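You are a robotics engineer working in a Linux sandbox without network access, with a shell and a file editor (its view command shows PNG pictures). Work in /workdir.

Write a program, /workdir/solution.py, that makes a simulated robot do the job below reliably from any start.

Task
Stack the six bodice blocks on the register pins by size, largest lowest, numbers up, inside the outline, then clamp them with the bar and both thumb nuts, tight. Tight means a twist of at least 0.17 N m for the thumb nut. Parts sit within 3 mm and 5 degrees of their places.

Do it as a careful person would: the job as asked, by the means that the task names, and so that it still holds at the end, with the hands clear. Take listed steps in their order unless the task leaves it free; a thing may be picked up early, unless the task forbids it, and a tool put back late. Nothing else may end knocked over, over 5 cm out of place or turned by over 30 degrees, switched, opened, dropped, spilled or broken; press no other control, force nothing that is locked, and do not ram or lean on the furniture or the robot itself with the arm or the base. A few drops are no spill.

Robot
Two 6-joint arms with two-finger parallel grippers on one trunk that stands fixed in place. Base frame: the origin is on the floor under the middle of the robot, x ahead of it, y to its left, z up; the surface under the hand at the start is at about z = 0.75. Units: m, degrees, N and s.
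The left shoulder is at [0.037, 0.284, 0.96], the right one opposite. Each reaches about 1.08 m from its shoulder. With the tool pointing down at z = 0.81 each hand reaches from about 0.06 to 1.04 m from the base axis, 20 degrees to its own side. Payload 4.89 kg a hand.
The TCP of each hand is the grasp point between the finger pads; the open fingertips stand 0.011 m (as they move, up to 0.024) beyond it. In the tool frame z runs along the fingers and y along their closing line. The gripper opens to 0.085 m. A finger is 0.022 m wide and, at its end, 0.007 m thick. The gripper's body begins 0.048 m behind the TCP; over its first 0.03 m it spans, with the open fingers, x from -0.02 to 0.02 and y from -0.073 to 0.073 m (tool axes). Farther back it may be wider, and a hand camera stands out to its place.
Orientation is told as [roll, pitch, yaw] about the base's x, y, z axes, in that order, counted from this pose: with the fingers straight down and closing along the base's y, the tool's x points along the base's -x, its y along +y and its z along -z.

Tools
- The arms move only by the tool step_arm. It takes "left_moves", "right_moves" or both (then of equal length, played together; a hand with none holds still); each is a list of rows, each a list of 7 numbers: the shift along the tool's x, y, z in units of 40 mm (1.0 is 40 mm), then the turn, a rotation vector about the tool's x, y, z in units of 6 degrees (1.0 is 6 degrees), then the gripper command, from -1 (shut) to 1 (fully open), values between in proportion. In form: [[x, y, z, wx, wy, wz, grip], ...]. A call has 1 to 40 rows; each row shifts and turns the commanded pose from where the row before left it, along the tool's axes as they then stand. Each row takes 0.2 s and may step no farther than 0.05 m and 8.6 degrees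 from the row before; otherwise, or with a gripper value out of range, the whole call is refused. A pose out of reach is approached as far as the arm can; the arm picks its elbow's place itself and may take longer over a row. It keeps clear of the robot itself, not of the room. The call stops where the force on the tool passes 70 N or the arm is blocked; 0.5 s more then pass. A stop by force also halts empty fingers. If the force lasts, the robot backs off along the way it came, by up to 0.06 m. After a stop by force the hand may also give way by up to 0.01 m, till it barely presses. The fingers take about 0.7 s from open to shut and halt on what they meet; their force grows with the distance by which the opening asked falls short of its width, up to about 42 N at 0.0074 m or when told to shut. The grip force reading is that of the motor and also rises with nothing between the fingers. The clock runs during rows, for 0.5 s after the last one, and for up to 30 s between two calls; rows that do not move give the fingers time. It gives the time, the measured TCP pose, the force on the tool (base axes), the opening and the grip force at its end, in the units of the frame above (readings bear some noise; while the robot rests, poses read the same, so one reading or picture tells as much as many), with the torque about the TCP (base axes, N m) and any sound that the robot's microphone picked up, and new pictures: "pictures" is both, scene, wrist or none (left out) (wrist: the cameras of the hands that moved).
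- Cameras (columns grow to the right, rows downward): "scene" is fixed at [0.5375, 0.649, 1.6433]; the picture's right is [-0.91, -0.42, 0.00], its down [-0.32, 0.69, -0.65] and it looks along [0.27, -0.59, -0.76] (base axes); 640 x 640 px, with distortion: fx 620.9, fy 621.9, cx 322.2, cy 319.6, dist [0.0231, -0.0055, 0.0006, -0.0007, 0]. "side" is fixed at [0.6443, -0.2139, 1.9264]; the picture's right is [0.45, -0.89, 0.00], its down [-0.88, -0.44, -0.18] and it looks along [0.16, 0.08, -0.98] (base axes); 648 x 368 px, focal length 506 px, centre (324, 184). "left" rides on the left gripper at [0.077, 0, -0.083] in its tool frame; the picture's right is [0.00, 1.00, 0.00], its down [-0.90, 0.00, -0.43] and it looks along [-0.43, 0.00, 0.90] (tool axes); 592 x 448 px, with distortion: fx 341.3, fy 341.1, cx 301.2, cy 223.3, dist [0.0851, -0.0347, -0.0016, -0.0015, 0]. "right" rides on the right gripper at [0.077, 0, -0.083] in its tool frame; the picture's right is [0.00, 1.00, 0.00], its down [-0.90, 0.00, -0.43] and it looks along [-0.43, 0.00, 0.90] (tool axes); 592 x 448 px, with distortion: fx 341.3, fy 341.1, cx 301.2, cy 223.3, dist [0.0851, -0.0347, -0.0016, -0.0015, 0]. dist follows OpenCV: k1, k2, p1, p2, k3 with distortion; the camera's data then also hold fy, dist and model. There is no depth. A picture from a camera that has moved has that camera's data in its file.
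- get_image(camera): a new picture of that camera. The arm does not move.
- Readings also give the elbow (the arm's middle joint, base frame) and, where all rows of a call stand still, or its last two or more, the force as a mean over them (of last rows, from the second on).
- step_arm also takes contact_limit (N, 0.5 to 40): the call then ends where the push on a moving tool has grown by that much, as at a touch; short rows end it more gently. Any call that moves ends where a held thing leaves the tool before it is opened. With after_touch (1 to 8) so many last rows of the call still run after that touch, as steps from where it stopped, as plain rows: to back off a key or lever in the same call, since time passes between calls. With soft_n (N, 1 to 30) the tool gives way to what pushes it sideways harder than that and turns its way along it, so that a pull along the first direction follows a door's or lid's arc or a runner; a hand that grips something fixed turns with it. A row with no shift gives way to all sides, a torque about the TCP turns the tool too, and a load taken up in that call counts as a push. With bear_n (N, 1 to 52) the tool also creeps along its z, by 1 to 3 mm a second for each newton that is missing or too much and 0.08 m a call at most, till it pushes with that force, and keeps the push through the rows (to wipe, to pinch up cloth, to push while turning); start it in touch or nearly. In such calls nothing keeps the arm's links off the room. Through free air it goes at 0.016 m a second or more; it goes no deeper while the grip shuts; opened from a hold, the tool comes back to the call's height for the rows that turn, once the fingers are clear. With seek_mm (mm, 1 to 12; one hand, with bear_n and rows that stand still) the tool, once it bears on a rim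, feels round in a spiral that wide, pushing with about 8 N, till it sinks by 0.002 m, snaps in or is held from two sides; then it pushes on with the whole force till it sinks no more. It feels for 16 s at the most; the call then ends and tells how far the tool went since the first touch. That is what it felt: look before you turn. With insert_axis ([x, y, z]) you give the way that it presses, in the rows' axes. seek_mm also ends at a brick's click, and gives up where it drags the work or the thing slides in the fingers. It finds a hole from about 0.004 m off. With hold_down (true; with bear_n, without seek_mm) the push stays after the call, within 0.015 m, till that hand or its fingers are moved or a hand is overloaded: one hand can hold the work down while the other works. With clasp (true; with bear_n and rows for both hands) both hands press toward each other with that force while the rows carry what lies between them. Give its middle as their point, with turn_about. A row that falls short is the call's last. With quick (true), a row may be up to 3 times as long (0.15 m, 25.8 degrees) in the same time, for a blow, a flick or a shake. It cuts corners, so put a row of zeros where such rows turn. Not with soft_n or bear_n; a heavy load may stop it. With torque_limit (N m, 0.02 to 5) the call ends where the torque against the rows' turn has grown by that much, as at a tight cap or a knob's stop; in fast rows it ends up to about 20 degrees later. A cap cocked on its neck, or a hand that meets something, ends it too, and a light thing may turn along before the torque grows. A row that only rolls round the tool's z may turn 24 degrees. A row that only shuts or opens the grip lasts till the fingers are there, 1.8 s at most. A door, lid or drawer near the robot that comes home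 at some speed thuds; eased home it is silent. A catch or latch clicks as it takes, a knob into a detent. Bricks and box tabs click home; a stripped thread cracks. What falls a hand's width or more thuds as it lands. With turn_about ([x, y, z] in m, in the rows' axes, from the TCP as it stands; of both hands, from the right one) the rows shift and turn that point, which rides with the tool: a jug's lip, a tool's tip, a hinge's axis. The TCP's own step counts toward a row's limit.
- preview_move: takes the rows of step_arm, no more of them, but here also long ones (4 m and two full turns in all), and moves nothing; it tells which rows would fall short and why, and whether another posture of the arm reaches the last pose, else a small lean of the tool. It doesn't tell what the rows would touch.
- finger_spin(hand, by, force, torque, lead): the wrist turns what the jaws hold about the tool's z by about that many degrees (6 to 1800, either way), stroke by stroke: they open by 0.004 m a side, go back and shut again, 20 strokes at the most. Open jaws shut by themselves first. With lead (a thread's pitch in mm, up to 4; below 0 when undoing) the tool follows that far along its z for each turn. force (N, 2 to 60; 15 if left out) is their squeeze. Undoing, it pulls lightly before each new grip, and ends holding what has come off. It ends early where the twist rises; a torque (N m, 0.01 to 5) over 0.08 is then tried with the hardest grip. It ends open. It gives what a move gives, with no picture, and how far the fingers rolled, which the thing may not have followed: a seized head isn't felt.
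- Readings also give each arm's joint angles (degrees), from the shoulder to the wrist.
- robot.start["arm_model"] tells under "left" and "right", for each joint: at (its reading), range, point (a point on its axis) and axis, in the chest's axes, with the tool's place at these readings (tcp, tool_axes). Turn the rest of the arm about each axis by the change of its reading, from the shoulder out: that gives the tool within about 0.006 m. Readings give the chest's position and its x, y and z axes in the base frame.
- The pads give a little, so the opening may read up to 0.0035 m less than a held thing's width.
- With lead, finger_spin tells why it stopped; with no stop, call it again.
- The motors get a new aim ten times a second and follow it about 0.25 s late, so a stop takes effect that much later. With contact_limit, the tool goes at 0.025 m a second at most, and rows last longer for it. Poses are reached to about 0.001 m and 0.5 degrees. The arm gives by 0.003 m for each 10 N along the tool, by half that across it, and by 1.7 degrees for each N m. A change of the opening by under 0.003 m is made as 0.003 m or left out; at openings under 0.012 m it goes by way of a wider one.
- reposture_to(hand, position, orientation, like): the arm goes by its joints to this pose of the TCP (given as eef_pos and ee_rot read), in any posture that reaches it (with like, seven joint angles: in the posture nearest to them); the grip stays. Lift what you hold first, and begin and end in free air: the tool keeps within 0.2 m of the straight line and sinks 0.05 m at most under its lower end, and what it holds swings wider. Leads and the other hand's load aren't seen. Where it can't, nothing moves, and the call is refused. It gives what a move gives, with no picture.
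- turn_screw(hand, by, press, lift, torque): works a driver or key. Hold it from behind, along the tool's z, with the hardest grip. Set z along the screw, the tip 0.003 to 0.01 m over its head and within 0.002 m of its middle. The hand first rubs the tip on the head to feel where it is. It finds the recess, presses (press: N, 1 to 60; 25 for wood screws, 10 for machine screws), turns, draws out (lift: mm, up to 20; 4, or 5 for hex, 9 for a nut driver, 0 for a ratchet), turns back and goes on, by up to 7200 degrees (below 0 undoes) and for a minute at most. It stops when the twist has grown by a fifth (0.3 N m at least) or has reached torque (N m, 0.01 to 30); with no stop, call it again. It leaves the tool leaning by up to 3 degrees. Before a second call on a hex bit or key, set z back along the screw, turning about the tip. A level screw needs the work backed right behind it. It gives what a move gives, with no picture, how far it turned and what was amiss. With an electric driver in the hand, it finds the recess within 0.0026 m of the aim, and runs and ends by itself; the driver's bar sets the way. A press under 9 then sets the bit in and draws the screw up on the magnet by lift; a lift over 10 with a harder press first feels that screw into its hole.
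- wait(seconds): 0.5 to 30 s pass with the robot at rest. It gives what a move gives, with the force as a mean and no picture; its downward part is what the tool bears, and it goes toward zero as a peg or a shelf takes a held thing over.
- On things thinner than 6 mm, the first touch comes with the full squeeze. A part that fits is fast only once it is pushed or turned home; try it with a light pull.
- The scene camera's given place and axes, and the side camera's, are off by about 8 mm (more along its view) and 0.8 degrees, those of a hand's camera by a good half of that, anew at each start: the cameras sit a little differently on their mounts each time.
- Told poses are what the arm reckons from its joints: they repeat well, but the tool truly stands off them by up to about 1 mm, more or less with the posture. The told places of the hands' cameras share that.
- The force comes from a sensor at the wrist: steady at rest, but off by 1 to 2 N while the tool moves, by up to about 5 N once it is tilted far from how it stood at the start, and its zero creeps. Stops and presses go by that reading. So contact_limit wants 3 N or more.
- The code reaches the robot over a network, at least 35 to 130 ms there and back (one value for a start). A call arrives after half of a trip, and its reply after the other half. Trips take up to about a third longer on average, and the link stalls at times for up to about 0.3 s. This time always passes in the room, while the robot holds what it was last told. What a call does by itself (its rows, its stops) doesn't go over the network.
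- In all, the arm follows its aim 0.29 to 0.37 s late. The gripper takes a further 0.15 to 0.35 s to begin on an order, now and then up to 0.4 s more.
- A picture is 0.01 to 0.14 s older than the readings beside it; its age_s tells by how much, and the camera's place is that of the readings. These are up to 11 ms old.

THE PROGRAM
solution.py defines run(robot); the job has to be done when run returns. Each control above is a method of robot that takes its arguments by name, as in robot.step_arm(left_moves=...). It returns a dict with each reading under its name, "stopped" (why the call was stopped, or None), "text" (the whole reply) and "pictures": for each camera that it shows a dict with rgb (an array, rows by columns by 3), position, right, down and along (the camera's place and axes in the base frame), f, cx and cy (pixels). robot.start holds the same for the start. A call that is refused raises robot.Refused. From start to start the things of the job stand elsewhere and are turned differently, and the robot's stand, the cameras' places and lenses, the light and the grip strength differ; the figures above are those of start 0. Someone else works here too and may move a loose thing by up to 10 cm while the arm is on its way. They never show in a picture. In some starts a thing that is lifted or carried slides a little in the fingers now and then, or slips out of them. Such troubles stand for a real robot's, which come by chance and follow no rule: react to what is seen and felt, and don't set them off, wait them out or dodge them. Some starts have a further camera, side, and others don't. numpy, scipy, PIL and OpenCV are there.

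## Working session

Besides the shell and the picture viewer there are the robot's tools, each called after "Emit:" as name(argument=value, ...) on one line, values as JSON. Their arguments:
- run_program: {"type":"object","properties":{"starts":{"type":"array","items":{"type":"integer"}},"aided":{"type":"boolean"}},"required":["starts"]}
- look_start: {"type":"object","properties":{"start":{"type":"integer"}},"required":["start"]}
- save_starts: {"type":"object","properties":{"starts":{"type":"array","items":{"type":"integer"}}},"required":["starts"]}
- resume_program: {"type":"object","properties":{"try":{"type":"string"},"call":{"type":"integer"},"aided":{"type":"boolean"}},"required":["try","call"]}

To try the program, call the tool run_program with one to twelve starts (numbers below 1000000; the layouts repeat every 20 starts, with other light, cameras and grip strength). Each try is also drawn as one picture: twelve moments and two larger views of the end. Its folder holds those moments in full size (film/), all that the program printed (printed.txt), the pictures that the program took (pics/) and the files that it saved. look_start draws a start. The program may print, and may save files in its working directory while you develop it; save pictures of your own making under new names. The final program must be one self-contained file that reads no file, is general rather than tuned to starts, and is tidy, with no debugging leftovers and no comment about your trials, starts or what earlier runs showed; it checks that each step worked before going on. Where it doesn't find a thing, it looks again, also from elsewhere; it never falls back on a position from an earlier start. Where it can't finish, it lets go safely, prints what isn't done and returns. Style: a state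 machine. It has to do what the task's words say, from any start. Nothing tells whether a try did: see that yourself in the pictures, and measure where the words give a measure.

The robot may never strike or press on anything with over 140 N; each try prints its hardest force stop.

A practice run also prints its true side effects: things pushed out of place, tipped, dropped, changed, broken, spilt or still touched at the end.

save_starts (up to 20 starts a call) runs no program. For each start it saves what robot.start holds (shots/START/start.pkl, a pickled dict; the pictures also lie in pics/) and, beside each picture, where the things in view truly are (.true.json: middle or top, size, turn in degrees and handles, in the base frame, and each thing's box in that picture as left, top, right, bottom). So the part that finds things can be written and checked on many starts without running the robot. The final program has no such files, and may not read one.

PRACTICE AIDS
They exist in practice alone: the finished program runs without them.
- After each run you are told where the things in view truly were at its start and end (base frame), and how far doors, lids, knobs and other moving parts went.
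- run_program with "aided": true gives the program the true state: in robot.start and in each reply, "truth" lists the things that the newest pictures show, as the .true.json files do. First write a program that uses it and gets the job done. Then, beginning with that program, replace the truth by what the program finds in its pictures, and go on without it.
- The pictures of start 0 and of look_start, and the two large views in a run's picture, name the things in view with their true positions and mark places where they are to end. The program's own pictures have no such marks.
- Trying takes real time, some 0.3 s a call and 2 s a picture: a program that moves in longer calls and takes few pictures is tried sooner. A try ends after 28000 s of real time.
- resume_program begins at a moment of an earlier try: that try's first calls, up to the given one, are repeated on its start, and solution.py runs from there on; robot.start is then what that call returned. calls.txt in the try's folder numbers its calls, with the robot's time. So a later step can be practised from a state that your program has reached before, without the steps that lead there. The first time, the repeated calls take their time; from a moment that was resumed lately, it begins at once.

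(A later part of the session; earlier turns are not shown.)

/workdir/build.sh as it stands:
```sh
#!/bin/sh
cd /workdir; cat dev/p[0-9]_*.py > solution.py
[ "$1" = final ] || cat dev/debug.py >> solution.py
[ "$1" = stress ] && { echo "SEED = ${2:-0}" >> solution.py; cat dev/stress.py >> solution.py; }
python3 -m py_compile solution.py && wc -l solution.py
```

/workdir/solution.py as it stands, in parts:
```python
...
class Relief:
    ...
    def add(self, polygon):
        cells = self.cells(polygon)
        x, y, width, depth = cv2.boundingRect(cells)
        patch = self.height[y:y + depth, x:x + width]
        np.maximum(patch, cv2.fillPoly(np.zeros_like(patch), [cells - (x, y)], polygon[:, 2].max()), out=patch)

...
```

```bash
cd /workdir && cat dev/p3_arm.py; sed -n 1,200p dev/p4_scene.py
```

```text
# ---------------------------------------------------------------------------------------------
# Moving
# ---------------------------------------------------------------------------------------------

Joints = namedtuple("Joints", "heading elbow bend roll wrist_height")


class Setback(Exception):
    """A step did not go as it should have."""


class Arm:
    """One arm with its gripper and camera. aim is the commanded pose of the tool, tool the measured one."""
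    SAFE_Z = TABLE_Z + 135 * MM
    MAX_LEAN = 56
    UPPER_ARM, FOREARM, SIDE_STEP, WRIST, HAND = 0.425, 0.3922, 0.1337, 0.0997, 0.2421

    def __init__(self, robot, side):
        self.robot, self.side = robot, side
        self.sign = 1 if side == "left" else -1
        self.root = np.add(robot.start["chest position"], robot.start["arm_model"][side]["point"][0])
        self.note(robot.start)
        self.aim, self.jaw = self.tool, FULL_OPENING
        self.mount = told_mount(robot.start["pictures"][side], self.tool)

    def note(self, reply):
        self.reply = reply
        self.tool = tool_pose(reply[f"{self.side}_eef_pos"], reply[f"{self.side}_ee_rot"])
        self.opening = reply[f"{self.side}_width"]

    def joints(self, T):
        """The arm at a tool pose: its heading, the bend of its elbow, and the bend, roll and height of its wrist."""
        wrist = T[:3, 3] - self.HAND * T[:3, 2] - self.root
        offset = np.arcsin(min(1.0, self.SIDE_STEP / np.hypot(*wrist[:2])))
        heading = np.arctan2(wrist[1], wrist[0]) + self.sign * offset
        ahead = np.array([np.cos(heading), np.sin(heading), 0])
        across = np.cross(UP, ahead)
        link = unit(np.cross(T[:3, 2], across))
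        span = wrist - self.WRIST * link
        cosine = ((span @ ahead) ** 2 + span[2] ** 2 - self.UPPER_ARM ** 2 - self.FOREARM ** 2) \
            / (2 * self.UPPER_ARM * self.FOREARM)
        elbow, bend = np.arccos(np.clip([cosine, abs(T[:3, 2] @ across)], -1, 1))
        roll = np.arctan2(-T[:3, 1] @ link, -T[:3, 0] @ link)
        return Joints(*np.degrees([heading, elbow, bend, roll]), self.root[2] + span[2])

    def strain(self, *poses):
        """How awkward the worst of these tool poses is: 0 when easy, infinite when out of reach."""
        _, elbows, bends, rolls, heights = np.array([self.joints(T) for T in poses]).T
        if elbows.min() < 14 or bends.min() < 22 or abs(rolls).max() > 167 or heights.min() < TABLE_Z + 0.1:
            return np.inf
        return 0.4 * max(0, 35 - min(elbows.min(), bends.min())) + abs(rolls).max() / 30

    def can_work_at(self, T):
        return lean_of(T) < self.MAX_LEAN and self.strain(T, backed(T, 0.035)) < np.inf

    def within_reach(self, T):
        """T drawn in toward the shoulder until the arm reaches it."""
        for _ in range(60):
            if self.joints(T).elbow >= 14:
                break
            T = shifted(T, 5 * MM * unit((self.root - T[:3, 3]) * [1, 1, 0]))
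        return T

    def heading_to(self, place):
        return self.joints(tool_pose(place, (0, 0, 0))).heading

    def vantage(self, target, roll=0, pitch=0, turn=0, away=0.24):
        """A tool pose from which the camera looks at the target, pitched forward as far as reach demands."""
        for lean in range(0, 31, 5):
            T = pose(target, (0, 0, self.heading_to(target))) @ pose(rpy=(0, -lean, 0)) \
                @ tool_pose((0, 0, 0), (roll, pitch, turn))
            T = raised(T @ pose(-self.mount[:3, 3] - away * self.mount[:3, 2]), self.SAFE_Z)
            if self.joints(T).elbow >= 20:
                break
        return self.within_reach(T)

    def coordinates(self, T):
        """A tool pose as position, lean (a level rotation vector) and yaw, the way the wrist is wound."""
        up = -T[:3, 2]
        lean = unit(np.cross(UP, up)) * np.arccos(np.clip(up[2], -1, 1))
        yaw = yaw_of(nudged(T, np.r_[0, 0, 0, -lean]) @ TOOL_DOWN)
        heading, _, _, roll, _ = self.joints(T)
        return np.r_[T[:3, 3], np.degrees(lean[:2]), heading + roll + wrap(yaw - heading - roll)]

    def rows(self, goal, step):
        first, last = self.coordinates(self.aim), self.coordinates(goal)
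        count = max(1, np.linalg.norm((last - first)[:3]) / step, np.linalg.norm((last - first)[3:]) / 7.5)
        path = [nudged(tool_pose(c[:3], (0, 0, c[5])), np.r_[0, 0, 0, np.radians(c[3:5]), 0])
                for c in np.linspace(first, last, int(np.ceil(count)) + 1)]
        return [difference(inv(A) @ B, np.eye(4)) for A, B in zip(path, path[1:])]

    def send(self, changes, **options):
        """Plays small changes of pose as rows. Tells why they were stopped, or None."""
        grip = float(np.clip(2 * self.jaw / FULL_OPENING - 1, -1, 1))
        rows = [[*(c[:3] / 0.04).tolist(), *(np.degrees(c[3:]) / 6).tolist(), grip] for c in changes]
        while rows:
            batch, rows = rows[:40], rows[40:]
            self.note(self.robot.step_arm(**{f"{self.side}_moves": batch}, **options))
            if self.reply["stopped"]:
                self.sync()
                break
        return self.reply["stopped"]

    def move(self, goal, step=0.04, rest=0, **options):
        """Goes straight to the goal. Tells why it was stopped on the way, or None."""
        stopped = self.send(self.rows(goal, step) + [np.zeros(6)] * rest, **options)
        if not stopped:
            self.aim = goal
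        return stopped

    def go(self, goal, step=0.04, rest=0, **options):
        """Goes straight to the goal through free air."""
        leeway = 8 * MM + 0.015 * distance(self.aim, goal)[0]
        stopped = self.move(goal, step, rest, **options)
        metres, degrees = distance(self.tool, goal)
        if stopped or metres > leeway or degrees > 5:
            self.sync()
            raise Setback(f"the {self.side} arm did not get there: {stopped or 'it fell short'}")

    def sync(self):
        """Counts further moves from where the tool stands, which takes out the error that it has there."""
        self.aim = self.tool

    def rise(self):
        if self.aim[2, 3] < self.SAFE_Z - 2 * MM:
            self.go(shifted(self.aim, UP * min(0.02, self.SAFE_Z - self.aim[2, 3])), step=0.01)
        if self.aim[2, 3] < self.SAFE_Z - 2 * MM:
            self.go(self.within_reach(raised(self.aim, self.SAFE_Z)), step=0.02)

    def travel(self, goal, **options):
        """Goes to the goal over the top of everything."""
        self.rise()
        if distance(self.tool, self.aim)[0] > 3 * MM:
            self.sync()
        if goal[2, 3] < self.SAFE_Z - 2 * MM:
            self.go(self.within_reach(raised(goal, self.SAFE_Z)))
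            options.update(step=0.01, contact_limit=10)
        self.go(goal, **options)

    def view(self):
        return View(self.reply["pictures"][self.side], self.tool, self.opening, self.mount)

    def look(self, goal):
        self.travel(goal, rest=2, pictures="wrist")
        return self.view()

    def set_jaw(self, opening):
        if opening != self.jaw:
            self.jaw = opening
            self.send([np.zeros(6)] * 2)

    def holds(self, width):
        return abs(self.opening - width) < 6 * MM

    def withdraw(self, opening, length):
        """Lets go and draws the fingers back."""
        self.set_jaw(opening)
        self.go(backed(self.aim, length), step=5 * MM)

    def seek(self, force):
        """Feels round with what the fingers hold until it sinks onto the pins. Tells whether it did."""
        down = -UP @ self.tool[:3, :3]
        stopped = self.send([np.zeros(6)] * 3, bear_n=force, seek_mm=3.5, insert_axis=down.tolist())
        self.sync()
        return "it sank" in (stopped or "")

    def pull_up(self, length):
        """Lifts what the fingers hold, with little force. Tells whether it came."""
        return not self.move(shifted(self.aim, length * UP), step=3 * MM, contact_limit=12)

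    def spin(self, degrees, torque, lead):
        """Screws what is between the fingers down, by this angle at most. Tells whether it took the torque."""
        self.note(self.robot.finger_spin(hand=self.side, by=degrees, torque=torque, lead=lead / MM))
        self.sync()
        self.jaw = self.opening
        return "torque asked for" in (self.reply["stopped"] or "")

    def stand_by(self, place):
        """Goes to this arm's own side of a place."""
        spot = place + [-0.05, 0.22 * self.sign, 0]
        self.travel(self.within_reach(tool_pose(spot, (0, 0, self.heading_to(spot)))))

    def park(self):
        spot = tool_pose(self.root + [0.42, 0.08 * self.sign, 0.1], (0, 0, 0))
        if gap(self.aim, spot) > 0.01:
            self.travel(raised(self.within_reach(raised(self.aim, self.SAFE_Z + 0.06)), self.SAFE_Z))
            self.travel(spot)


# ---------------------------------------------------------------------------------------------
# Knowing
# ---------------------------------------------------------------------------------------------

class Scene:
    """Where the parts and boards are, where the flat parts lay at first, and which are in their places."""

    def __init__(self):
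        self.where, self.homes, self.boards, self.placed = {}, {}, [], []
        self.false_nuts = []    # places at which a close look has shown no nut

    def seat(self, part):
        """Where a part belongs in the end."""
        if part in LAYERS:
            return self.where[PLATE] @ pose(seat_height(part) * UP)
        return self.where[PLATE] @ pose(PINS[part.pin] + (seat_height(BAR) + part.thickness) * UP)

    def berth(self, part):
        """Where the hand lets go of a part: a layer in its seat, a nut on the start of its thread."""
        if part in LAYERS:
            return self.seat(part)
        return self.where[PLATE] @ pose(PINS[part.pin] + (PIN_HEIGHT - part.entry + part.thickness) * UP)

    def above_pins(self, part, T, by=6 * MM):
        return raised(T, self.where[PLATE][2, 3] + PIN_HEIGHT + part.thickness + by)

    def height_on_pins(self, part, T):
        """How far above its seat a part at T is. None if it is not on its pins at all."""
        seat = self.seat(part)
        holes, pins = (apply(P, PINS if part in LAYERS else [[0, 0, 0]]) for P in (T, seat))
        turns = (pins, pins[::-1]) if part is BAR else (pins,)
        astray = min(np.linalg.norm((holes - pins)[:, :2], axis=1).max() for pins in turns)
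        sunk = holes[:, 2].max() < self.above_pins(part, seat, -2 * MM)[2, 3]
        return holes[:, 2].max() - seat[2, 3] if astray < 3 * MM and sunk and tilt_of(T) < 15 else None

    def things(self, *but):
        return [(part, T) for part, T in self.where.items() if part not in but]

    def fixtures(self):
        battens = [(batten, shifted(home, -part.thickness * UP))
                   for part, home in self.homes.items() for batten in part.battens]
        return battens + [(BOARD, T) for T in self.boards]

    def loose(self, parts):
        return [part for part in parts if part not in self.placed]

    def move_part(self, part, T):
        """Notes a loose part's pose. The nuts are alike: if one turns up where the other was, they trade places."""
        for other, place in self.things(part, *self.placed):
            if part in NUTS and other in NUTS and np.linalg.norm(centre(NUT, place) - centre(NUT, T)) < 0.018:
                self.where[other] = self.where[part]
        self.where[part] = alike(part, T)[0]

    def move_plate(self, T):
        """Notes the plate's pose; what is on it goes along."""
        shift = T @ inv(self.where.get(PLATE, T))
        self.where[PLATE] = T
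        for part in self.placed:
            self.where[part] = shift @ self.where[part]

    def note_parts(self, views):
        """Notes the plate and all loose parts that these views of the table show."""
        for T in search([PLATE], views, self.where).values():
            self.move_plate(T)
        stacked = [(part, self.where[part]) for part in self.placed]
        for part, T in search(self.loose(LAYERS), views, self.where, stacked).items():
            self.where[part] = T
            self.homes.setdefault(part, pose([*T[:2, 3], part.usual_z], (0, 0, yaw_of(T))))
        self.note_nuts(views)

    def note_nuts(self, views):
        """Takes the patches of brass on which most views agree for the loose nuts; those that have misled, last."""
        others = self.things(PLATE, *self.loose(NUTS))
        spots = np.array([spot for view in views for spot, _ in brass_spots(view, others)])
        for nut in self.loose(NUTS):
            if len(spots):
                near = np.linalg.norm(spots[:, None] - spots, axis=2) < 0.018
                misled = sum(np.linalg.norm(spots - place, axis=1) < 0.025 for place in self.false_nuts)
                crowd = near[np.argmax(near.sum(axis=1) - 3 * misled)]
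                self.where[nut] = pose(np.median(spots[crowd], axis=0) - nut.middle)
                spots = spots[~crowd]

    def note_boards(self, views):
        """Notes the boards, on each of which the blocks lie in a row of three."""
        starts = [home @ pose((x * MM, -21 * MM, BOARD_Z - part.usual_z))
                  for part, home in self.homes.items() if part in BLOCKS for x in (-85, 8, 101)]
        fits = [fit(BOARD, T, views, (15, 0.05, 0.01), 16, polish=False) for T in starts]
        for found in sorted(fits, key=lambda f: -f.support):
            if found.support > 0.3 and all(gap(found.pose, T) > 0.25 for T in self.boards):
                self.boards.append(found.pose)

    def follow_boards(self, views):
        """Notes where the boards, and with them the battens, have got to."""
        for i, last in enumerate(self.boards):
            fits = [fit(BOARD, last @ pose((x * MM, y * MM, 0)), views, (15, 0.05, 0.01), 16, polish=False)
                    for x, y in itertools.product((0, -18, 18), repeat=2)]
            found = max(fits, key=lambda f: f.support)
            if found.support > 0.3:
                self.boards[i] = found.pose
                self.homes.update({part: found.pose @ inv(last) @ home
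                                   for part, home in self.homes.items() if gap(home, last) < 0.16})

    def note_plate(self, views, taken=()):
        """Notes the plate's pose, even if it has been moved. taken are the parts that may be on its pins."""
        on_pins = [*self.placed, *taken]
        model = Plate(bool(on_pins), [nut.pin for nut in NUTS if nut not in on_pins])
        last = levelled(self.where[PLATE])
        found = fit(model, last, views, (5, 2, 0.02))
        if not found.sure:
            starts = [T for view in views for T in guesses(PLATE, np.eye(4), view, 3, near=last[:3, 3])]
            starts += [last @ pose((x * MM, y * MM, 0), (0, 0, turn))
                       for x, y, turn in itertools.product((-12, 0, 12), (-12, 0, 12), (-6, 0, 6))]
            for top in [block for block in self.placed if block in BLOCKS][-1:]:
                starts += [shifted(T, -seat_height(top) * UP) for view in views
                           for T in guesses(top, np.eye(4), view, 2, near=self.seat(top)[:3, 3])]
            found = max((fit(model, T, views, (8, 2, 0.02), 12) for T in starts), key=lambda f: f.support + f.worst)
        if found.sure:
            self.move_plate(found.pose)
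        return found.sure

    def recognise(self, part, last, views):
        """The likeliest pose of a loose part near the pose last, however it lies, and whether the views prove it."""
        if part in NUTS:
            found = self.find_nut(last, views)
            return (found.pose, found.support > 0.45 and found.likeness > 0.35) if found else (None, False)
        found = self.find_layer(part, last, views)
        return (found.pose, found.likeness > 0.63) if found and found.likeness > 0.4 else (None, False)

    def find_nut(self, last, views):
        others = self.things(PLATE, *self.loose(NUTS))
        spots = [spot for view in views for spot, _ in brass_spots(view, others)]
        if not spots:
            return None
        return fit_nut(min(spots, key=lambda spot: np.linalg.norm(spot - centre(NUT, last))), views, others)

    def find_layer(self, part, last, views):
        others = Relief(last[:3, 3], self.things(part))

        def possible(found):
            buried = others.headroom(apply(found.pose, part.rim[0] + part.middle * UP)) < -1 * MM
            return buried.mean() < 0.3 and sum(not colour_fits(part, found.pose, view) for view in views) < 2

        def ranked(fits):
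            return sorted(filter(possible, fits), key=lambda f: -f.likeness)

        def apart(A, B):
            return np.linalg.norm(centre(part, A) - centre(part, B)) > 0.015 or distance(A, B)[1] > 60

        fits = ranked([fit(part, last, views, (5, 5, 5))])
        if fits and fits[0].likeness > 0.75:
            return fits[0]
        low, high = (np.r_[last[:2, 3], z] for z in (part.usual_z, self.seat(part)[2, 3]))
        levels = [(low, []), (low, self.things(part, PLATE))] + [(high, [])] * int(high[2] > low[2] + 0.01)
        for view, side, (near, hidden) in itertools.product(views, part.sides, levels):
            for T in guesses(part, side, view, 2 if hidden else 3, hidden, near):
                sight = (view.eye - T[:3, 3]) / (view.eye[2] - T[2, 3])
                for rise, tip in ((-12, 0), (0, 0), (12, 0), (28, 0), (-4, -25), (-4, 25), (14, -25), (14, 25)):
                    start = tipped(part, shifted(T, rise * MM * sight), 0, tip)
                    fits.append(fit(part, start, views, (8, 8, 10), polish=False))
        leads, best = [], []
        for found in ranked(fits):
            if len(leads) < 4 and all(apart(found.pose, T) for T in leads):
                leads.append(found.pose)
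                best = ranked(best + [climb(found, views)])
                if best and best[0].likeness > 0.8:
                    break
        return best[0] if best else None


# ---------------------------------------------------------------------------------------------
# Planning
# ---------------------------------------------------------------------------------------------

# rest is where to set the part down for a better grip, or None if it can go straight to the pins.
Plan = namedtuple("Plan", "arm grip rest")
# start and end are poses of the tool; shift is how far the part should go.
Push = namedtuple("Push", "arm start end shift")
MEETING_Z = TABLE_Z + 0.27


class Relief:
    """How high things stand over the table, on a grid of millimetres."""
    SIZE = 1400

    def __init__(self, middle, things, patches=(), margin=0):
        """things are (part, pose) pairs and patches polygons. All are widened by the margin, in millimetres."""
        self.low = middle[:2] - self.SIZE / 2 * MM
        self.height = np.full((self.SIZE, self.SIZE), TABLE_Z)
        for patch in patches:
            self.add(patch)
        for part, T in things:
            for face in faces(part, T):
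                self.add(face)
            for pin in PINS if part is PLATE else ():
                self.add(apply(T, circle(pin + PIN_HEIGHT * UP, 2.5 * PIN_RADIUS, 8)[0]))
        self.height = cv2.dilate(self.height, cv2.getStructuringElement(cv2.MORPH_ELLIPSE, (2 * margin + 1,) * 2))

    def cells(self, points):
```

```bash
cd /workdir && sed -n 200,405p dev/p4_scene.py
```

```text
    def cells(self, points):
        return np.clip(np.rint((points[..., :2] - self.low) / MM), 0, self.SIZE - 1).astype(np.int32)

    def add(self, polygon):
        cells = self.cells(polygon)
        x, y, width, depth = cv2.boundingRect(cells)
        patch = self.height[y:y + depth, x:x + width]
        np.maximum(patch, cv2.fillPoly(np.zeros_like(patch), [cells - (x, y)], polygon[:, 2].max()), out=patch)

    def headroom(self, points):
        cells = self.cells(points)
        return points[..., 2] - self.height[cells[..., 1], cells[..., 0]]

    def clearance(self, points):
        return self.headroom(points).min()


@functools.lru_cache(maxsize=None)
def grip_table(part):
    """A part's grips, with their costs, tool poses and the corners of their open fingertips as arrays."""
    grips = list(part.grips())
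    grips += [grip._replace(cost=grip.cost + 15, play=LEAST_PLAY) for grip in grips]
    tips = {opening: np.vstack(fingertips(opening)) for opening in {grip.opening for grip in grips}}
    return (grips, np.array([grip.cost for grip in grips]), np.array([grip.tool for grip in grips]),
            np.array([apply(grip.tool, tips[grip.opening]) for grip in grips]))


class Planner:
    """Chooses how to take one part and how to bring it to the pins."""

    def __init__(self, scene, part, arms, bumps, margin):
        """arms lists the working arm first. bumps are patches where the fingers have met something unknown.
        On their way to the part the fingers keep margin millimetres clear of everything."""
        self.scene, self.part, self.arms = scene, part, arms
        middle, things = scene.where[PLATE][:3, 3], scene.things(part) + scene.fixtures()
        self.relief, self.padded = Relief(middle, things), Relief(middle, things, bumps, margin)
        self.rests = np.reshape(self.layer_rests() if part in LAYERS else self.nut_rests(), (-1, 4, 4))

    def layer_rests(self):
        """Poses in which the part can be set down on free battens, or else on top of a smaller block."""
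        part, scene = self.part, self.scene
        homes = [(layer, scene.homes[layer]) for layer in [part] + scene.placed if layer in scene.homes]
        homes += [(block, shifted(T, part.thickness * UP)) for block, T in scene.things(part, *scene.placed)
                  if block in BLOCKS and tilt_of(T) < 3]
        return [home @ pose(layer.middle * [1, 1, 0], (0, 0, turn)) @ pose(-part.middle * [1, 1, 0])
                for layer, home in homes for turn in (0, 18, -18, 180, 162, 198)]

    def nut_rests(self):
        """Poses in which the part can be set down on the board between the battens, upright or on its side."""
        part, scene = self.part, self.scene
        middles = [centre(block, scene.homes[block]) for block in BLOCKS if block in scene.homes]
        spots = [(a + b) / 2 for a, b in itertools.combinations(middles, 2) if 0.08 < np.linalg.norm(a - b) < 0.11]
        spots = [s for s in spots if all(np.linalg.norm(s - T[:3, 3]) > 0.07 for _, T in scene.things(part))]
        spots.sort(key=lambda spot: np.linalg.norm(spot - scene.where[part][:3, 3]))
        turns = range(0, 360, 15)
        upright = [pose([*spot[:2], BOARD_Z + part.thickness], (0, 0, turn)) for spot in spots for turn in turns]
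        lying = [pose([*spot[:2], BOARD_Z + part.width / 2], (0, 90, turn)) @ pose(-part.middle, (0, 0, spin))
                 for spot in spots for turn in turns for spin in turns]
        return upright + lying

    def docking(self, arm, grip):
        """The easiest way onto the pins with this grip: (cost, the part's turn in its berth)."""
        part, berth, options = self.part, self.scene.berth(self.part), []
        if lean_of(grip.tool) < arm.MAX_LEAN:
            for angle in range(0, 360, 15) if part in NUTS else (0, 180) if part is BAR else (0,):
                turn = pose(rpy=(0, 0, angle))
                hover = self.scene.above_pins(part, berth @ turn)
                options.append((arm.strain(berth @ turn @ grip.tool, hover @ grip.tool), angle, turn))
        for cost, _, turn in sorted(options):
            hand = apply(berth @ turn @ grip.tool, grip.room)
            if cost < np.inf and (part in LAYERS or self.relief.clearance(hand) > 2 * MM):
                return cost, turn
        return np.inf, None

    def landings(self, arm, grip, fall=3 * MM):
        """The rests at which this arm can put the part down with this grip, the handiest first. A fingertip
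        may touch down before the part does, which then falls that far."""
        tools, hand = self.rests @ grip.tool, grip.room
        leans = lean_of(tools)
        awkward = leans + 100 * abs(tools[:, 2, 1])
        for i in sorted(np.flatnonzero(leans < arm.MAX_LEAN), key=lambda i: awkward[i] // 10):
            if arm.can_work_at(tools[i]) and self.relief.clearance(apply(tools[i], hand)) > -fall:
                yield self.rests[i]

    def takes(self, T, max_cost=np.inf):
        """Unobstructed grips on the part at T, the best first, with their costs."""
        grips, costs, tools, tips = grip_table(self.part)
        leans, camera_low = lean_of(T @ tools), np.maximum(0, -(T @ tools)[:, 2, 0])
        usable = (leans < Arm.MAX_LEAN) & (costs < max_cost) & (self.padded.headroom(apply(T, tips)).min(axis=1) > 0)
        costs = costs + leans ** 2 / 60 + 10 * camera_low
        for i in sorted(np.flatnonzero(usable), key=lambda i: costs[i]):
            if self.padded.clearance(apply(T @ tools[i], grips[i].room)) > 0.6 * MM:
                yield costs[i], grips[i]

    def holds(self, T):
        """Each arm with each grip by which it can take the part at T, the best first."""
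        return ((arm, grip) for _, grip in self.takes(T) for arm in self.arms if arm.can_work_at(T @ grip.tool))

    def direct(self, T, max_cost=np.inf):
        """The best plan that brings the part from T straight to the pins, or None."""
        least, best = np.inf, None
        for cost, grip in self.takes(T, max_cost):
            if cost >= least:
                break
            tool = T @ grip.tool
            for change, arm in enumerate(self.arms if lean_of(grip.tool) < Arm.MAX_LEAN else ()):
                total = cost + 2 * change + arm.strain(tool, backed(tool, 0.035))
                total += self.docking(arm, grip)[0] if total < least else 0
                if total < least:
                    least, best = total, Plan(arm, grip, None)
        return best

    def by_rest(self, T):
        """A plan that sets the part down where a plain grip takes it on to the pins, or None."""
        tried = set()
        for arm, grip in self.holds(T):
            for rest in self.landings(arm, grip):
                place = tuple(rest[:3, 2 if self.part in NUTS else 0:].round(3).flat)
                if place not in tried and self.direct(rest, 50 if self.part in NUTS else 25):
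                    return Plan(arm, grip, rest)
                tried.add(place)
        return None

    def by_hand_over(self, T):
        """A plan that takes a block which lies upside down so that it can be passed to the other hand, or None."""
        return next((Plan(arm, grip, None) for arm, grip in self.holds(T) if self.meeting(arm, grip)), None)

    def plan(self, T):
        if self.part not in BLOCKS:
            return self.direct(T) or self.by_rest(T)
        if tilt_of(T) > 90:
            return self.by_hand_over(T)
        return self.direct(T, AWKWARD) or self.by_rest(T) or self.direct(T)

    def way_up(self, arm, grip):
        """A tool pose up and away from the table's edge, with nothing in the way to it, or None."""
        top, hand = raised(arm.aim, arm.SAFE_Z), apply(arm.aim, grip.room)
        inward = np.clip(self.scene.where[PLATE][0, 3] - top[0, 3], 0, 0.08)
        for goal in (shifted(top, (x, 0, 0)) for x in (inward, inward / 2)):
            way = np.linspace(np.zeros(3), (goal - arm.aim)[:3, 3], 20)[:, None]
            if arm.strain(goal) < np.inf and self.relief.clearance(hand + way) > 12 * MM:
                return goal
        return None

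    def meeting(self, giver, grip):
        """Where, over the boards, the other arm can take a block out of this grip: (the block's pose, that
        arm's plan), or None."""
        def along(grip):
            return apply(grip.tool, fingertip(grip.width) * UP)[1]

        taker = next(arm for arm in self.arms if arm is not giver)
        others = [other for other in grip_table(self.part)[0]
                  if other.cost < 50 and other.play == PLAY and lean_of(other.tool) < 90
                  and abs(along(other) - along(grip)) > 29 * MM]
        plans = (Plan(taker, other, rest) for other in sorted(others, key=lambda other: other.cost)
                 for rest in self.landings(taker, other))
        plan = next(plans, None)
        row = np.median([home[0, 3] for home in self.scene.homes.values()])
        for x, y in itertools.product(row - np.arange(0, 0.13, 0.03), (0, 0.1, -0.1, 0.2, -0.2) if plan else ()):
            poses = [pose((x, y, MEETING_Z), (-90 * taker.sign, 0, turn)) @ pose(rpy=(0, 0, spin))
                     for turn in range(-50, 51, 10) for spin in range(0, 360, 45)]
            strains = [giver.strain(T @ grip.tool, backed(T @ grip.tool, 0.06))
                       + taker.strain(T @ plan.grip.tool, backed(T @ plan.grip.tool, 0.08)) for T in poses]
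            if min(strains) < np.inf:
                return poses[np.argmin(strains)], plan
        return None

    def strokes(self, T, shift):
        """The strokes of shut fingers that push the part at T by this shift: (the tool's start, its end)."""
        middle, way = centre(self.part, T), unit(shift)
        body = Relief(middle, [(self.part, T)])
        for turn in np.degrees(np.arctan2(way[1], way[0])) + np.arange(0, 360, 90):
            tool = backed(tool_pose([*middle[:2], TABLE_Z], (0, 0, turn)), fingertip(0))
            hand = apply(tool, hand_points(0)) + 0.1 * MM * UP
            touch = -way * next(back for back in np.arange(0, 0.1, MM) if body.clearance(hand - back * way) > 0)
            start, end = touch - 6 * MM * way, touch + shift
            lift = UP * (1.5 * MM - min(self.padded.clearance(hand + s) for s in np.linspace(start, end, 12)))
            if body.clearance(hand + lift + touch + 8 * MM * way) < -2.5 * MM:
                yield shifted(tool, start + lift), shifted(tool, end + lift)

    def way_out(self, T, blocked):
        """How to push a part that is hemmed in into the open, though not the ways that have proved blocked
        and not toward the table's edge. None if it cannot be pushed."""
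        middle = centre(self.part, T)
        rim = apply(T, trace(self.part.outline, self.part.middle[2], 1.5 * MM)[0])
        around = np.vstack([rim + margin * MM * unit((rim - middle) * [1, 1, 0]) for margin in (6, 12, 18)])
        nearest = min([middle[0]] + [board[0, 3] - 0.06 for board in self.scene.boards])

        def crowding(shift):
            in_way = [np.sum(self.relief.headroom(rim + share * shift) < 0) for share in np.linspace(0.2, 1, 5)]
            hemmed_in = np.sum(self.relief.headroom(around + shift) < 0)
            no_hold = not any(self.holds(shifted(T, shift)))
            return 10 * max(in_way) + hemmed_in + 100 * no_hold + np.linalg.norm(shift) / MM

        def easiest(shift):
            options = [Push(arm, *stroke, shift) for stroke in self.strokes(T, shift) for arm in self.arms]
            push = min(options, key=lambda push: push.arm.strain(push.start, push.end), default=None)
            return push if push and push.arm.strain(push.start, push.end) < np.inf else None

        def frees(push):
            return any(self.plan(after) for after in alike(self.part, shifted(T, push.shift)))

        shifts = [shift for length in (0.025, 0.045) for shift in circle(0, length, 36)[0]
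                  if middle[0] + shift[0] >= nearest and all(unit(shift) @ unit(way) < 0.9 for way in blocked)]
        pushes = list(itertools.islice(filter(None, map(easiest, sorted(shifts, key=crowding))), 12))
        return next(itertools.chain(filter(frees, pushes), pushes), None)
```

```bash
cd /workdir && cat dev/p5_job.py
```

```text
# ---------------------------------------------------------------------------------------------
# The job
# ---------------------------------------------------------------------------------------------

class State(Enum):
    SURVEY = auto()
    RESURVEY = auto()
    CHOOSE = auto()
    FIND = auto()
    PUSH = auto()
    PICK = auto()
    ALIGN = auto()
    INSERT = auto()
    HAND_OVER = auto()
    SET_DOWN = auto()
    CHECK = auto()
    PRESS = auto()
    TIGHTEN = auto()
    RECOVER = auto()
    FINISH = auto()
    END = auto()


MAX_TRIES = 20                  # of one state for one part
MAX_ALIGNS = 4                  # with one hold on a part
SEATED = 2.5 * MM
SNUG_TORQUE, PROOF_TORQUE, FIRM_TORQUE = 0.12, 0.19, 0.29


class Job:
    """The state machine. Each state is the method of the same name and gives the next state."""

    def __init__(self, robot):
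        self.robot = robot
        self.arms = [Arm(robot, side) for side in ("left", "right")]
        self.scene = Scene()
        self.tries, self.proofs = Counter(), Counter()
        self.part = self.planner = self.plan = None
        self.held = self.turn = None    # the part's pose in the tool's frame, and its turn in its berth
        self.taken_at = None            # the tool's pose when it took the part
        self.aligns = 0
        self.bumps = []                 # where the fingers stood when they failed to take the part
        self.fumbles = 0                # how often in a row they have failed
        self.pushes = []                # from which poses parts have been pushed, and which way

    def run(self):
        state = State.SURVEY
        while state is not State.END:
            self.tries[self.part, state] += 1
            if self.tries[self.part, state] > MAX_TRIES:
                state = State.FINISH
            try:
                state = getattr(self, state.name.lower())()
            except (Setback, self.robot.Refused) as trouble:
                print(f"{state.name.lower()}: {trouble}")
                state = State.END if state is State.FINISH else State.RECOVER
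        undone = [f"the {part.name} is not in place" for part in self.scene.loose(LAYERS + NUTS)]
        undone += [f"the {nut.name} is not tight" for nut in NUTS if not self.proofs[nut]]
        print("Not done: " + "; ".join(undone) if undone else "Done: the stack is clamped and both nuts are tight.")

    # Helpers ---------------------------------------------------------------------------------

    @property
    def arm(self):
        return self.arms[0]

    def take_turn(self, arm):
        """Makes this arm the working one, with the other out of its way."""
        if arm is not self.arm:
            self.arm.park()
            self.arms.reverse()
        arm.rise()
        return arm

    def nearest_arm(self, place):
        def ease(arm):
            reaches = arm.joints(tool_pose(place, (0, 0, 0))).elbow > 25
            return reaches + 0.08 * (arm is self.arm) - np.linalg.norm(place[:2] - arm.root[:2])

        return max(self.arms, key=ease)

    def sweep(self, arm):
        """Pictures of this arm's half of the table."""
        self.take_turn(arm).set_jaw(FULL_OPENING)
        spots = [(0.62, 0.5), (0.62, 0.32), (0.62, 0.14), (0.84, 0.14), (0.84, 0.32), (0.84, 0.5)]
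        if arm.sign < 0:
            spots = [(x, 0.18 - y) for x, y in spots]
        return [arm.look(arm.vantage(np.array([x, y, BOARD_Z]), pitch=12, away=0.32)) for x, y in spots]

    def close_views(self, place, angles, away, turn=0):
        """Pictures of a place from two sides, and with the tool at these further angles."""
        arm = self.take_turn(self.nearest_arm(place))
        arm.set_jaw(FULL_OPENING)
        return [arm.look(arm.vantage(place, *angle, away)) for angle in [(-22, 5, turn), (22, 5, turn), *angles]]

    def look_for(self, part):
        """Looks for a loose part at its last place. If that shows it unclearly or off to one side, looks at it
        again from other sides."""
        T, proven = self.scene.where.get(part), False
        for turn in (0, 60 * (-1) ** self.tries[part, State.FIND]):
            if T is None:
                break
            last, angles = T, [(0, -5, 110), (0, -5, -110)] if part in NUTS else [(0, -18, turn)]
            T, proven = self.scene.recognise(part, last, self.close_views(centre(part, last), angles, 0.24, turn))
            if proven:
                self.scene.move_part(part, T)
                if gap(T, last) < 0.06:
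                    break
            elif part in NUTS:
                self.scene.false_nuts.append(centre(part, last))
        return proven

    def holding(self):
        return self.held is not None and self.arm.holds(self.plan.grip.width)

    def present_grip(self):
        return self.plan.grip._replace(tool=inv(self.held))

    def check_hold(self):
        if not self.holding():
            raise Setback(f"the {self.part.name} is not in the fingers")

    def see_held(self, view):
        """Notes how the part lies in the fingers, in which it may have slid."""
        self.check_hold()
        slides = [pose((x * MM, 0, z * MM)) @ nudged(self.held, np.radians([0, 0, 0, 0, turn, 0]))
                  for x in (-10, -5, 0, 5, 10) for z in (-3, 3) for turn in (-20, -10, 0, 10, 20)]
        slides += [pose((0, y * MM, 0)) @ nudged(self.held, np.radians([0, 0, 0, turn, 0, 0]))
                   for y in (-3, 0, 3) for turn in (-20, -10, 0, 10, 20)]
        view.cover([])
        found = best_fit(self.part, [view.tool @ held for held in [self.held] + slides], [view], (3, 3, 8))
        # One picture tells depth poorly, so the last estimate stands unless the picture speaks against it.
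        unmoved = fit(self.part, view.tool @ self.held, [view], (0.4, 0.4, 0.5), 3)
        if unmoved.score > found.score - 0.2:
            found = unmoved
        if found.support > 0.45:
            self.held = inv(view.tool) @ found.pose
        return found.support > 0.45

    def see_plate(self, views):
        """Notes the plate's pose from pictures taken with the part in the fingers."""
        for view in views:
            view.cover([(self.part, view.tool @ self.held)])
        return self.scene.note_plate(views)

    def see_on_pins(self):
        """Looks at the part on the pins. Gives its height above its seat, or None if it is not there."""
        part, scene = self.part, self.scene
        views = self.close_views(scene.berth(part)[:3, 3], [(0, -5, 110), (0, -5, -110)] * (part in NUTS), 0.19)
        if not scene.note_plate(views, [part]):
            self.resurvey()
            raise Setback("the register plate is not to be seen")
        seat = scene.seat(part)
        rises = np.arange(0, scene.above_pins(part, seat, 0)[2, 3] - seat[2, 3], 3 * MM)
        found = best_fit(part, [shifted(seat, rise * UP) for rise in rises], views, (2, 3, 4), 5)
        if found.score < 0.45:
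            return None
        scene.where[part] = found.pose
        return scene.height_on_pins(part, found.pose)

    def grasp(self, arm, grip, slack, reach):
        """Takes a last look at the part and shuts the fingers on it. Gives its pose in the tool's frame."""
        part, where = self.part, self.scene.where
        arm.set_jaw(grip.opening)
        tool = where[part] @ grip.tool
        views = [arm.look(arm.within_reach(backed(tool, 0.08)))]
        arm.go(backed(tool, 0.03), step=0.01, rest=2, contact_limit=8, pictures="wrist")
        found = fit(part, where[part], views + [arm.view()], slack, reach)
        if not (found.sure or found.likeness > 0.58):
            raise Setback(f"the {part.name} is not where it was")
        where[part] = found.pose
        tool = found.pose @ grip.tool
        arm.sync()
        arm.go(backed(tool, 0.018), step=0.01)
        touched = arm.move(tool, step=3 * MM, contact_limit=5)
        self.bumps += [apply(arm.tool, tip) for tip in fingertips(arm.opening)]
        self.fumbles += 1
        if touched:
            if distance(arm.tool, tool)[0] > 3.5 * MM:
                raise Setback(f"the fingers met something beside the {part.name}")
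            arm.go(backed(arm.tool, 1 * MM))
        arm.set_jaw(0)
        if not arm.holds(grip.width):
            raise Setback(f"the fingers missed the {part.name}")
        self.bumps, self.fumbles = [], 0
        return inv(arm.tool) @ found.pose

    def next_with_hold(self):
        return State.HAND_OVER if self.part in BLOCKS and lean_of(self.plan.grip.tool) > 90 else State.ALIGN

    def let_go(self):
        self.scene.where[self.part] = self.arm.tool @ self.held
        self.held = None
        self.arm.withdraw(self.plan.grip.opening, 0.015)
        self.arm.rise()

    # The states ------------------------------------------------------------------------------

    def survey(self):
        """Calibrates both hand cameras and finds the parts."""
        angles = [(0, 22, 60), (0, 0, 120), (0, -15, 55), (20, 0, 0), (0, 22, -60), (0, 0, -120), (-20, -5, -20)]
        seen = []
        for arm in self.arms[::-1]:
            level = self.sweep(arm)
            middle = np.array([0.74, 0.09 + 0.2 * arm.sign, BOARD_Z])
            turned = [arm.look(arm.vantage(middle, *angle, away=0.25)) for angle in angles]
            mount = calibrate(level + turned, arm.mount)
            if mount is None:
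                raise Setback(f"the {arm.side} camera could not be calibrated")
            arm.mount = mount
            for view in level:
                view.set_mount(mount)
            seen += level
        self.scene.note_parts(seen)
        self.scene.note_boards(seen)
        if PLATE not in self.scene.where:
            raise Setback("the register plate is not to be seen")
        return State.CHOOSE

    def resurvey(self):
        """Looks over the whole table for what is gone or may have been shifted."""
        views = [view for arm in list(self.arms) for view in self.sweep(arm)]
        self.scene.note_parts(views)
        self.scene.follow_boards(views)
        return State.FIND

    def choose(self):
        """Takes up the next thing to be done."""
        for self.part in LAYERS + NUTS:
            if self.part not in self.scene.placed:
                return State.FIND
            if self.part in NUTS and not self.proofs[self.part]:
                return State.TIGHTEN
        # Drawing down the second nut may have eased the first.
        self.part = NUTS[0]
        return State.TIGHTEN if self.proofs[self.part] < 2 else State.FINISH

    def find(self):
        """Looks at the part from close by and plans the grip."""
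        part, scene = self.part, self.scene
        if not self.look_for(part):
            return State.RESURVEY
        if scene.height_on_pins(part, scene.where[part]) is not None and self.tries[part, State.CHECK] < 3:
            return State.CHECK
        self.planner = Planner(scene, part, self.arms, self.bumps, 2 + min(self.fumbles, 2))
        for T in alike(part, scene.where[part]):
            self.plan = self.planner.plan(T)
            if self.plan:
                scene.where[part] = T
                return State.PICK
        return State.PUSH

    def push(self):
        """Pushes a part that the fingers cannot get round into the open, with shut fingers at its edge."""
        part, where = self.part, self.scene.where
        blocked = [shift for T, shift in self.pushes if gap(T, where[part]) < 6 * MM]
        self.bumps, way_out = [], self.planner.way_out(where[part], blocked)
        if not way_out:
            self.pushes = []
            raise Setback(f"there is no way to take the {part.name}")
        arm, start, end, shift = way_out
        self.pushes.append((where[part], shift))
        self.take_turn(arm).set_jaw(0)
        arm.travel(shifted(start, 0.035 * UP), rest=1)
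        arm.sync()
        if arm.move(start, step=3 * MM, contact_limit=4):
            arm.go(shifted(arm.aim, 2 * MM * UP))
        if not arm.move(raised(end, arm.aim[2, 3]), step=3 * MM, contact_limit=5):
            where[part] = shifted(where[part], shift)
        arm.move(shifted(arm.aim, -3 * MM * unit(shift)), step=3 * MM, contact_limit=5)
        arm.rise()
        return State.RESURVEY

    def pick(self):
        """Takes the part and lifts it: a nut, which could roll off the table, away from the edge."""
        part, (arm, grip, rest) = self.part, self.plan
        self.take_turn(arm)
        self.held = self.grasp(arm, grip, (2, 1.5, 1), 5)
        self.taken_at, self.aligns = arm.tool, 0
        if not arm.pull_up(20 * MM):
            self.check_hold()
            self.let_go()
            raise Setback(f"the {part.name} is caught on something")
        top = self.planner.way_up(arm, grip) if part in NUTS else None
        if top is not None:
            arm.go(top, step=0.02)
        arm.rise()
        self.check_hold()
        return self.next_with_hold() if rest is None else State.SET_DOWN

    def hand_over(self):
        """Passes a block that lay upside down to the other hand, which takes it from its numbered side."""
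        giver, taker = self.arms
        self.see_held(giver.look(giver.aim))
        meeting = self.planner.meeting(giver, self.present_grip())
        if not meeting:
            return State.SET_DOWN
        T, plan = meeting
        self.see_held(giver.look(T @ inv(self.held)))
        self.scene.where[self.part] = giver.tool @ self.held
        taker.stand_by(T[:3, 3])
        try:
            self.held = self.grasp(taker, plan.grip, (5, 5, 5), 16)
            self.plan, self.taken_at = plan, plan.rest @ plan.grip.tool
            self.arms.reverse()
        finally:
            idle = self.arms[1]
            idle.withdraw(min(idle.opening + PLAY, FULL_OPENING), 0.06)
            idle.stand_by(T[:3, 3])
            idle.park()
        return State.SET_DOWN

    def align(self):
        """Measures the plate and the part in the fingers, and brings the part just over the pins."""
        part, arm, scene = self.part, self.arm, self.scene
        self.aligns += 1
        self.turn = self.planner.docking(arm, self.present_grip())[1]
        if self.turn is None or self.aligns > MAX_ALIGNS:
            return State.SET_DOWN
        berth = scene.berth(part) @ self.turn
        over = raised(berth @ inv(self.held), arm.SAFE_Z)
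        over = tool_pose(over[:3, 3], (0, 0, arm.coordinates(over)[5]))
        views = [arm.look(arm.within_reach(over @ pose((-0.02, side, 0)))) for side in (-0.07, 0.07)]
        if not self.see_held(views[-1]):
            return State.SET_DOWN
        if not self.see_plate(views):
            views = [arm.look(arm.vantage(berth[:3, 3] + (0, side, 0), away=0.32)) for side in (-0.12, 0.12)]
            if not self.see_plate(views):
                scene.note_parts(views)
            return State.ALIGN
        last_held = self.held
        hover = scene.above_pins(part, scene.berth(part) @ self.turn) @ inv(self.held)
        if gap(scene.berth(part), berth) > 0.02 or arm.strain(hover) == np.inf:
            return State.ALIGN
        view = arm.look(hover)
        seen = self.see_held(view) and self.see_plate(views + [view])
        metres, degrees = distance(self.held, last_held)
        return State.INSERT if seen and metres < 5 * MM and degrees < 6 else State.ALIGN

    def insert(self):
        """Lowers the part onto the pins, feeling for whether they enter it, and lets go."""
        part, arm, scene = self.part, self.arm, self.scene
        berth = scene.berth(part) @ self.turn

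        def tool_at(above):
            return shifted(scene.above_pins(part, berth, 0), above * MM * UP) @ inv(self.held)

        arm.sync()
        arm.go(tool_at(4), step=5 * MM, rest=1)
        miss = (arm.tool @ self.held - berth)[:3, 3] * [1, 1, 0]
        if np.linalg.norm(miss) > 0.5 * MM:
            arm.aim = shifted(arm.aim, 0.7 * miss)
            arm.go(tool_at(3), step=5 * MM, rest=1)
        arm.move(tool_at(-5), step=1 * MM, contact_limit=4)
        self.check_hold()

        def entered():
            return arm.tool[2, 3] < tool_at(-3)[2, 3]

        if not (entered() or arm.seek(10 if part in NUTS else 6) or entered()) and arm.pull_up(12 * MM):
            arm.sync()
            self.aligns += 1
            return State.ALIGN
        self.check_hold()
        if part in LAYERS:
            home = berth @ inv(self.held)
            tips = apply(home, hand_points(self.plan.grip.width))[:, 2].min()
            height = home[2, 3] + max(0, berth[2, 3] - part.thickness - tips)
            self.slide_to(shifted(arm.aim, UP * min(0, height - arm.aim[2, 3])))
        self.let_go()
        return State.CHECK

    def slide_to(self, home):
        """Lowers a layer along the pins, easing it sideways where it catches on the shoulder of a thread."""
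        for aside in np.array([(0, 0, 0), (0, 0.6, 0), (0, -0.6, 0), (0.6, 0, 0), (-0.6, 0, 0)]) * MM:
            self.arm.move(shifted(home, aside), step=3 * MM, contact_limit=16)
            if self.arm.tool[2, 3] - home[2, 3] < 3 * MM:
                return
            self.arm.move(raised(shifted(home, -aside), self.arm.tool[2, 3] + 1 * MM))

    def set_down(self):
        """Puts the part in the fingers down on a free spot, to be taken anew."""
        arm, grip, rest = self.arm, self.present_grip(), self.plan.rest
        if rest is None or not arm.can_work_at(rest @ grip.tool):
            rests = (rest for fall in (3, 12) for rest in self.planner.landings(arm, grip, fall * MM))
            rest = next(rests, None)
        tool = self.taken_at if rest is None else rest @ grip.tool
        arm.travel(arm.within_reach(shifted(tool, 0.025 * UP)))
        arm.move(shifted(tool, -0.012 * UP), step=2 * MM, contact_limit=4)
        self.let_go()
        return State.FIND

    def check(self):
        """Sees whether the part sits where the hand should have left it."""
        height = self.see_on_pins()
        if height is None:
            return State.FIND
        if self.part in LAYERS and height > SEATED:
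            return State.PRESS if self.tries[self.part, State.PRESS] < 4 else State.FIND
        self.scene.placed.append(self.part)
        return State.CHOOSE

    def press(self):
        """Pushes a layer that hangs on the pins down, with shut fingers between the pins."""
        arm, seat = self.arm, self.scene.seat(self.part)
        tools = [backed(seat @ tool_pose((0, 0, 0), (0, pitch, turn)), fingertip(0))
                 for pitch in (0, -10, 10) for turn in (90, -90)]
        tool = next((T for T in tools if arm.strain(T, shifted(T, 0.05 * UP)) < np.inf), None)
        if tool is None:
            return State.FIND
        arm.set_jaw(0)
        arm.travel(raised(tool, self.scene.where[PLATE][2, 3] + PIN_HEIGHT + fingertip(0) + 0.012))
        arm.move(tool, step=3 * MM, contact_limit=12)
        arm.rise()
        return State.CHECK

    def tighten(self):
        """Spins the nut down, draws it firm, and proves that it takes the torque and sits on the bar."""
        nut, scene = self.part, self.scene
        top = scene.where[nut][:3, 3]
        arm = self.take_turn(self.nearest_arm(top))
        arm.set_jaw(nut.width + PLAY)
        tool = backed(tool_pose(top - 9 * MM * UP, (0, 0, arm.heading_to(top))), fingertip(nut.width))
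        arm.travel(backed(tool, 0.022), rest=1)
        arm.sync()
        proven = False
        if not arm.move(tool, step=3 * MM, contact_limit=5):
            if any(arm.spin(1000, SNUG_TORQUE, nut.pitch) for _ in range(4)):
                # A weak grip slips before the firm torque, but each stroke still draws the nut on.
                proven = arm.spin(900, FIRM_TORQUE, nut.pitch / 100) or arm.spin(600, PROOF_TORQUE, nut.pitch / 100)
        arm.rise()
        height = self.see_on_pins()
        if height is None:
            scene.placed.remove(nut)
        elif proven and height < 1.5 * MM:
            self.proofs[nut] += 1
        return State.CHOOSE

    def recover(self):
        """Gets the hand free after a setback and takes up the work again."""
        arm, part = self.arm, self.part
        if self.holding():
            arm.rise()
            return self.next_with_hold()
        if self.held is not None:
            self.scene.where[part] = levelled(arm.tool @ self.held)
            self.scene.where[part][2, 3] = part.usual_z
            self.held = None
        if arm.jaw == 0:
            arm.set_jaw(min(arm.opening + 10 * MM, FULL_OPENING))
        arm.rise()
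        return State.CHOOSE if PLATE in self.scene.where else State.SURVEY

    def finish(self):
        """Lets go of anything held and clears the hands."""
        if self.holding():
            self.set_down()
        self.arm.park()
        return State.END


def run(robot):
    Job(robot).run()
```

```bash
cd /workdir && ./build.sh final && python3 - <<'E'
import ast,re,collections
src=open('solution.py').read()
t=ast.parse(src)
names=set()
for n in ast.walk(t):
    if isinstance(n,(ast.FunctionDef,ast.ClassDef)): names.add(n.name)
    elif isinstance(n,ast.Name) and isinstance(n.ctx,ast.Store): names.add(n.id)
    elif isinstance(n,ast.Attribute) and isinstance(n.ctx,ast.Store): names.add(n.attr)
    elif isinstance(n,ast.alias): names.add(n.asname or n.name)
for n in sorted(names):
    if len(re.findall(r'\b'+re.escape(n)+r'\b',src))<2: print(n)
E
./build.sh; df -h /workdir | tail -1
```

```text
1877 solution.py
align
check
choose
find
finish
hand_over
pick
press
recover
survey
tighten
1969 solution.py
/dev/vda        252G  4.1G   78G   6% /
```

Emit:
run_program(starts=[421,401])

```text
start 421: the program ran to its end; ended at 1565 s after 433 calls; force stops 0; side effects: none; picture: runs/039_start421/film.png
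truly, at the start (base frame, m): register plate middle [0.829, 0.19, 0.785], turned -98.0 degrees; bodice block middle [0.872, 0.431, 0.77], turned -89.0 degrees; bodice block middle [0.829, 0.05, 0.77], turned -92.0 degrees; bodice block middle [0.878, 0.343, 0.77], turned -85.0 degrees; bodice block middle [0.827, -0.134, 0.77], turned -91.0 degrees; bodice block middle [0.861, 0.527, 0.77], turned -84.0 degrees; bodice block middle [0.826, -0.038, 0.77], turned -87.0 degrees; clamp bar middle [0.768, 0.384, 0.771], turned 4.0 degrees; thumb nut middle [0.707, 0.095, 0.766], turned 170.0 degrees; thumb nut middle [0.678, -0.025, 0.762], turned -92.0 degrees; top rail middle [0.738, -0.325, 0.772], turned -90.0 degrees; binding reel middle [0.841, -0.242, 0.786], turned 0.0 degrees; binding reel middle [0.841, -0.296, 0.786], turned 0.0 degrees; binding reel middle [0.841, -0.35, 0.786], turned 0.0 degrees; reel parts board middle [0.798, -0.35, 0.758], turned -90.0 degrees; binding reel middle [0.841, -0.404, 0.786], turned 0.0 degrees
truly, at the end (base frame, m): register plate middle [0.828, 0.191, 0.785], turned -98.0 degrees; bodice block middle [0.836, 0.189, 0.769], turned -98.0 degrees; bodice block middle [0.836, 0.19, 0.775], turned -99.0 degrees; bodice block middle [0.836, 0.191, 0.781], turned -98.0 degrees; bodice block middle [0.835, 0.191, 0.787], turned -98.0 degrees; bodice block middle [0.834, 0.192, 0.793], turned -98.0 degrees; bodice block middle [0.834, 0.194, 0.799], turned -98.0 degrees; clamp bar middle [0.827, 0.2, 0.806], turned -98.0 degrees; thumb nut middle [0.8, 0.205, 0.817], turned 169.0 degrees; thumb nut middle [0.854, 0.197, 0.817], turned -10.0 degrees; end knob middle [0.738, -0.468, 0.769], turned -90.0 degrees; top rail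 middle [0.738, -0.325, 0.772], turned -90.0 degrees
align: the left arm did not get there: stopped in row 6 (left hand): the held thing left the tool; the commanded pose is now the measured one
pick: the second thumb nut is not in the fingers
align: the left arm did not get there: stopped in row 4 (left hand): the held thing left the tool; the commanded pose is now the measured one
Done: the stack is clamped and both nuts are tight.

start 401: the program ran to its end; ended at 1437 s after 361 calls; force stops 0; side effects: none; picture: runs/039_start401/film.png
truly, at the start (base frame, m): register plate middle [0.829, 0.19, 0.785], turned -98.0 degrees; bodice block middle [0.872, 0.431, 0.77], turned -89.0 degrees; bodice block middle [0.829, 0.05, 0.77], turned -92.0 degrees; bodice block middle [0.878, 0.343, 0.77], turned -85.0 degrees; bodice block middle [0.827, -0.134, 0.77], turned -91.0 degrees; bodice block middle [0.861, 0.527, 0.77], turned -84.0 degrees; bodice block middle [0.826, -0.038, 0.77], turned -87.0 degrees; clamp bar middle [0.768, 0.384, 0.771], turned 4.0 degrees; thumb nut middle [0.707, 0.095, 0.766], turned 170.0 degrees; thumb nut middle [0.678, -0.025, 0.762], turned -92.0 degrees; top rail middle [0.738, -0.325, 0.772], turned -90.0 degrees; nut parts board middle [0.798, -0.042, 0.758], turned -90.0 degrees; binding reel middle [0.841, -0.242, 0.786], turned 0.0 degrees; binding reel middle [0.841, -0.296, 0.786], turned 0.0 degrees; reel parts board middle [0.798, -0.35, 0.758], turned -90.0 degrees; binding reel middle [0.841, -0.35, 0.786], turned 0.0 degrees
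truly, at the end (base frame, m): register plate middle [0.829, 0.191, 0.785], turned -98.0 degrees; bodice block middle [0.837, 0.19, 0.769], turned -98.0 degrees; bodice block middle [0.836, 0.19, 0.775], turned -98.0 degrees; bodice block middle [0.835, 0.192, 0.781], turned -98.0 degrees; bodice block middle [0.835, 0.192, 0.787], turned -98.0 degrees; bodice block middle [0.835, 0.192, 0.793], turned -98.0 degrees; bodice block middle [0.834, 0.193, 0.799], turned -98.0 degrees; clamp bar middle [0.827, 0.201, 0.806], turned -98.0 degrees; thumb nut middle [0.8, 0.205, 0.817], turned 169.0 degrees; thumb nut middle [0.854, 0.197, 0.817], turned 21.0 degrees; end knob middle [0.738, -0.468, 0.769], turned -90.0 degrees; top rail middle [0.738, -0.325, 0.772], turned -90.0 degrees
align: the left arm did not get there: stopped in row 7 (left hand): the held thing left the tool; the commanded pose is now the measured one
Done: the stack is clamped and both nuts are tight.
```

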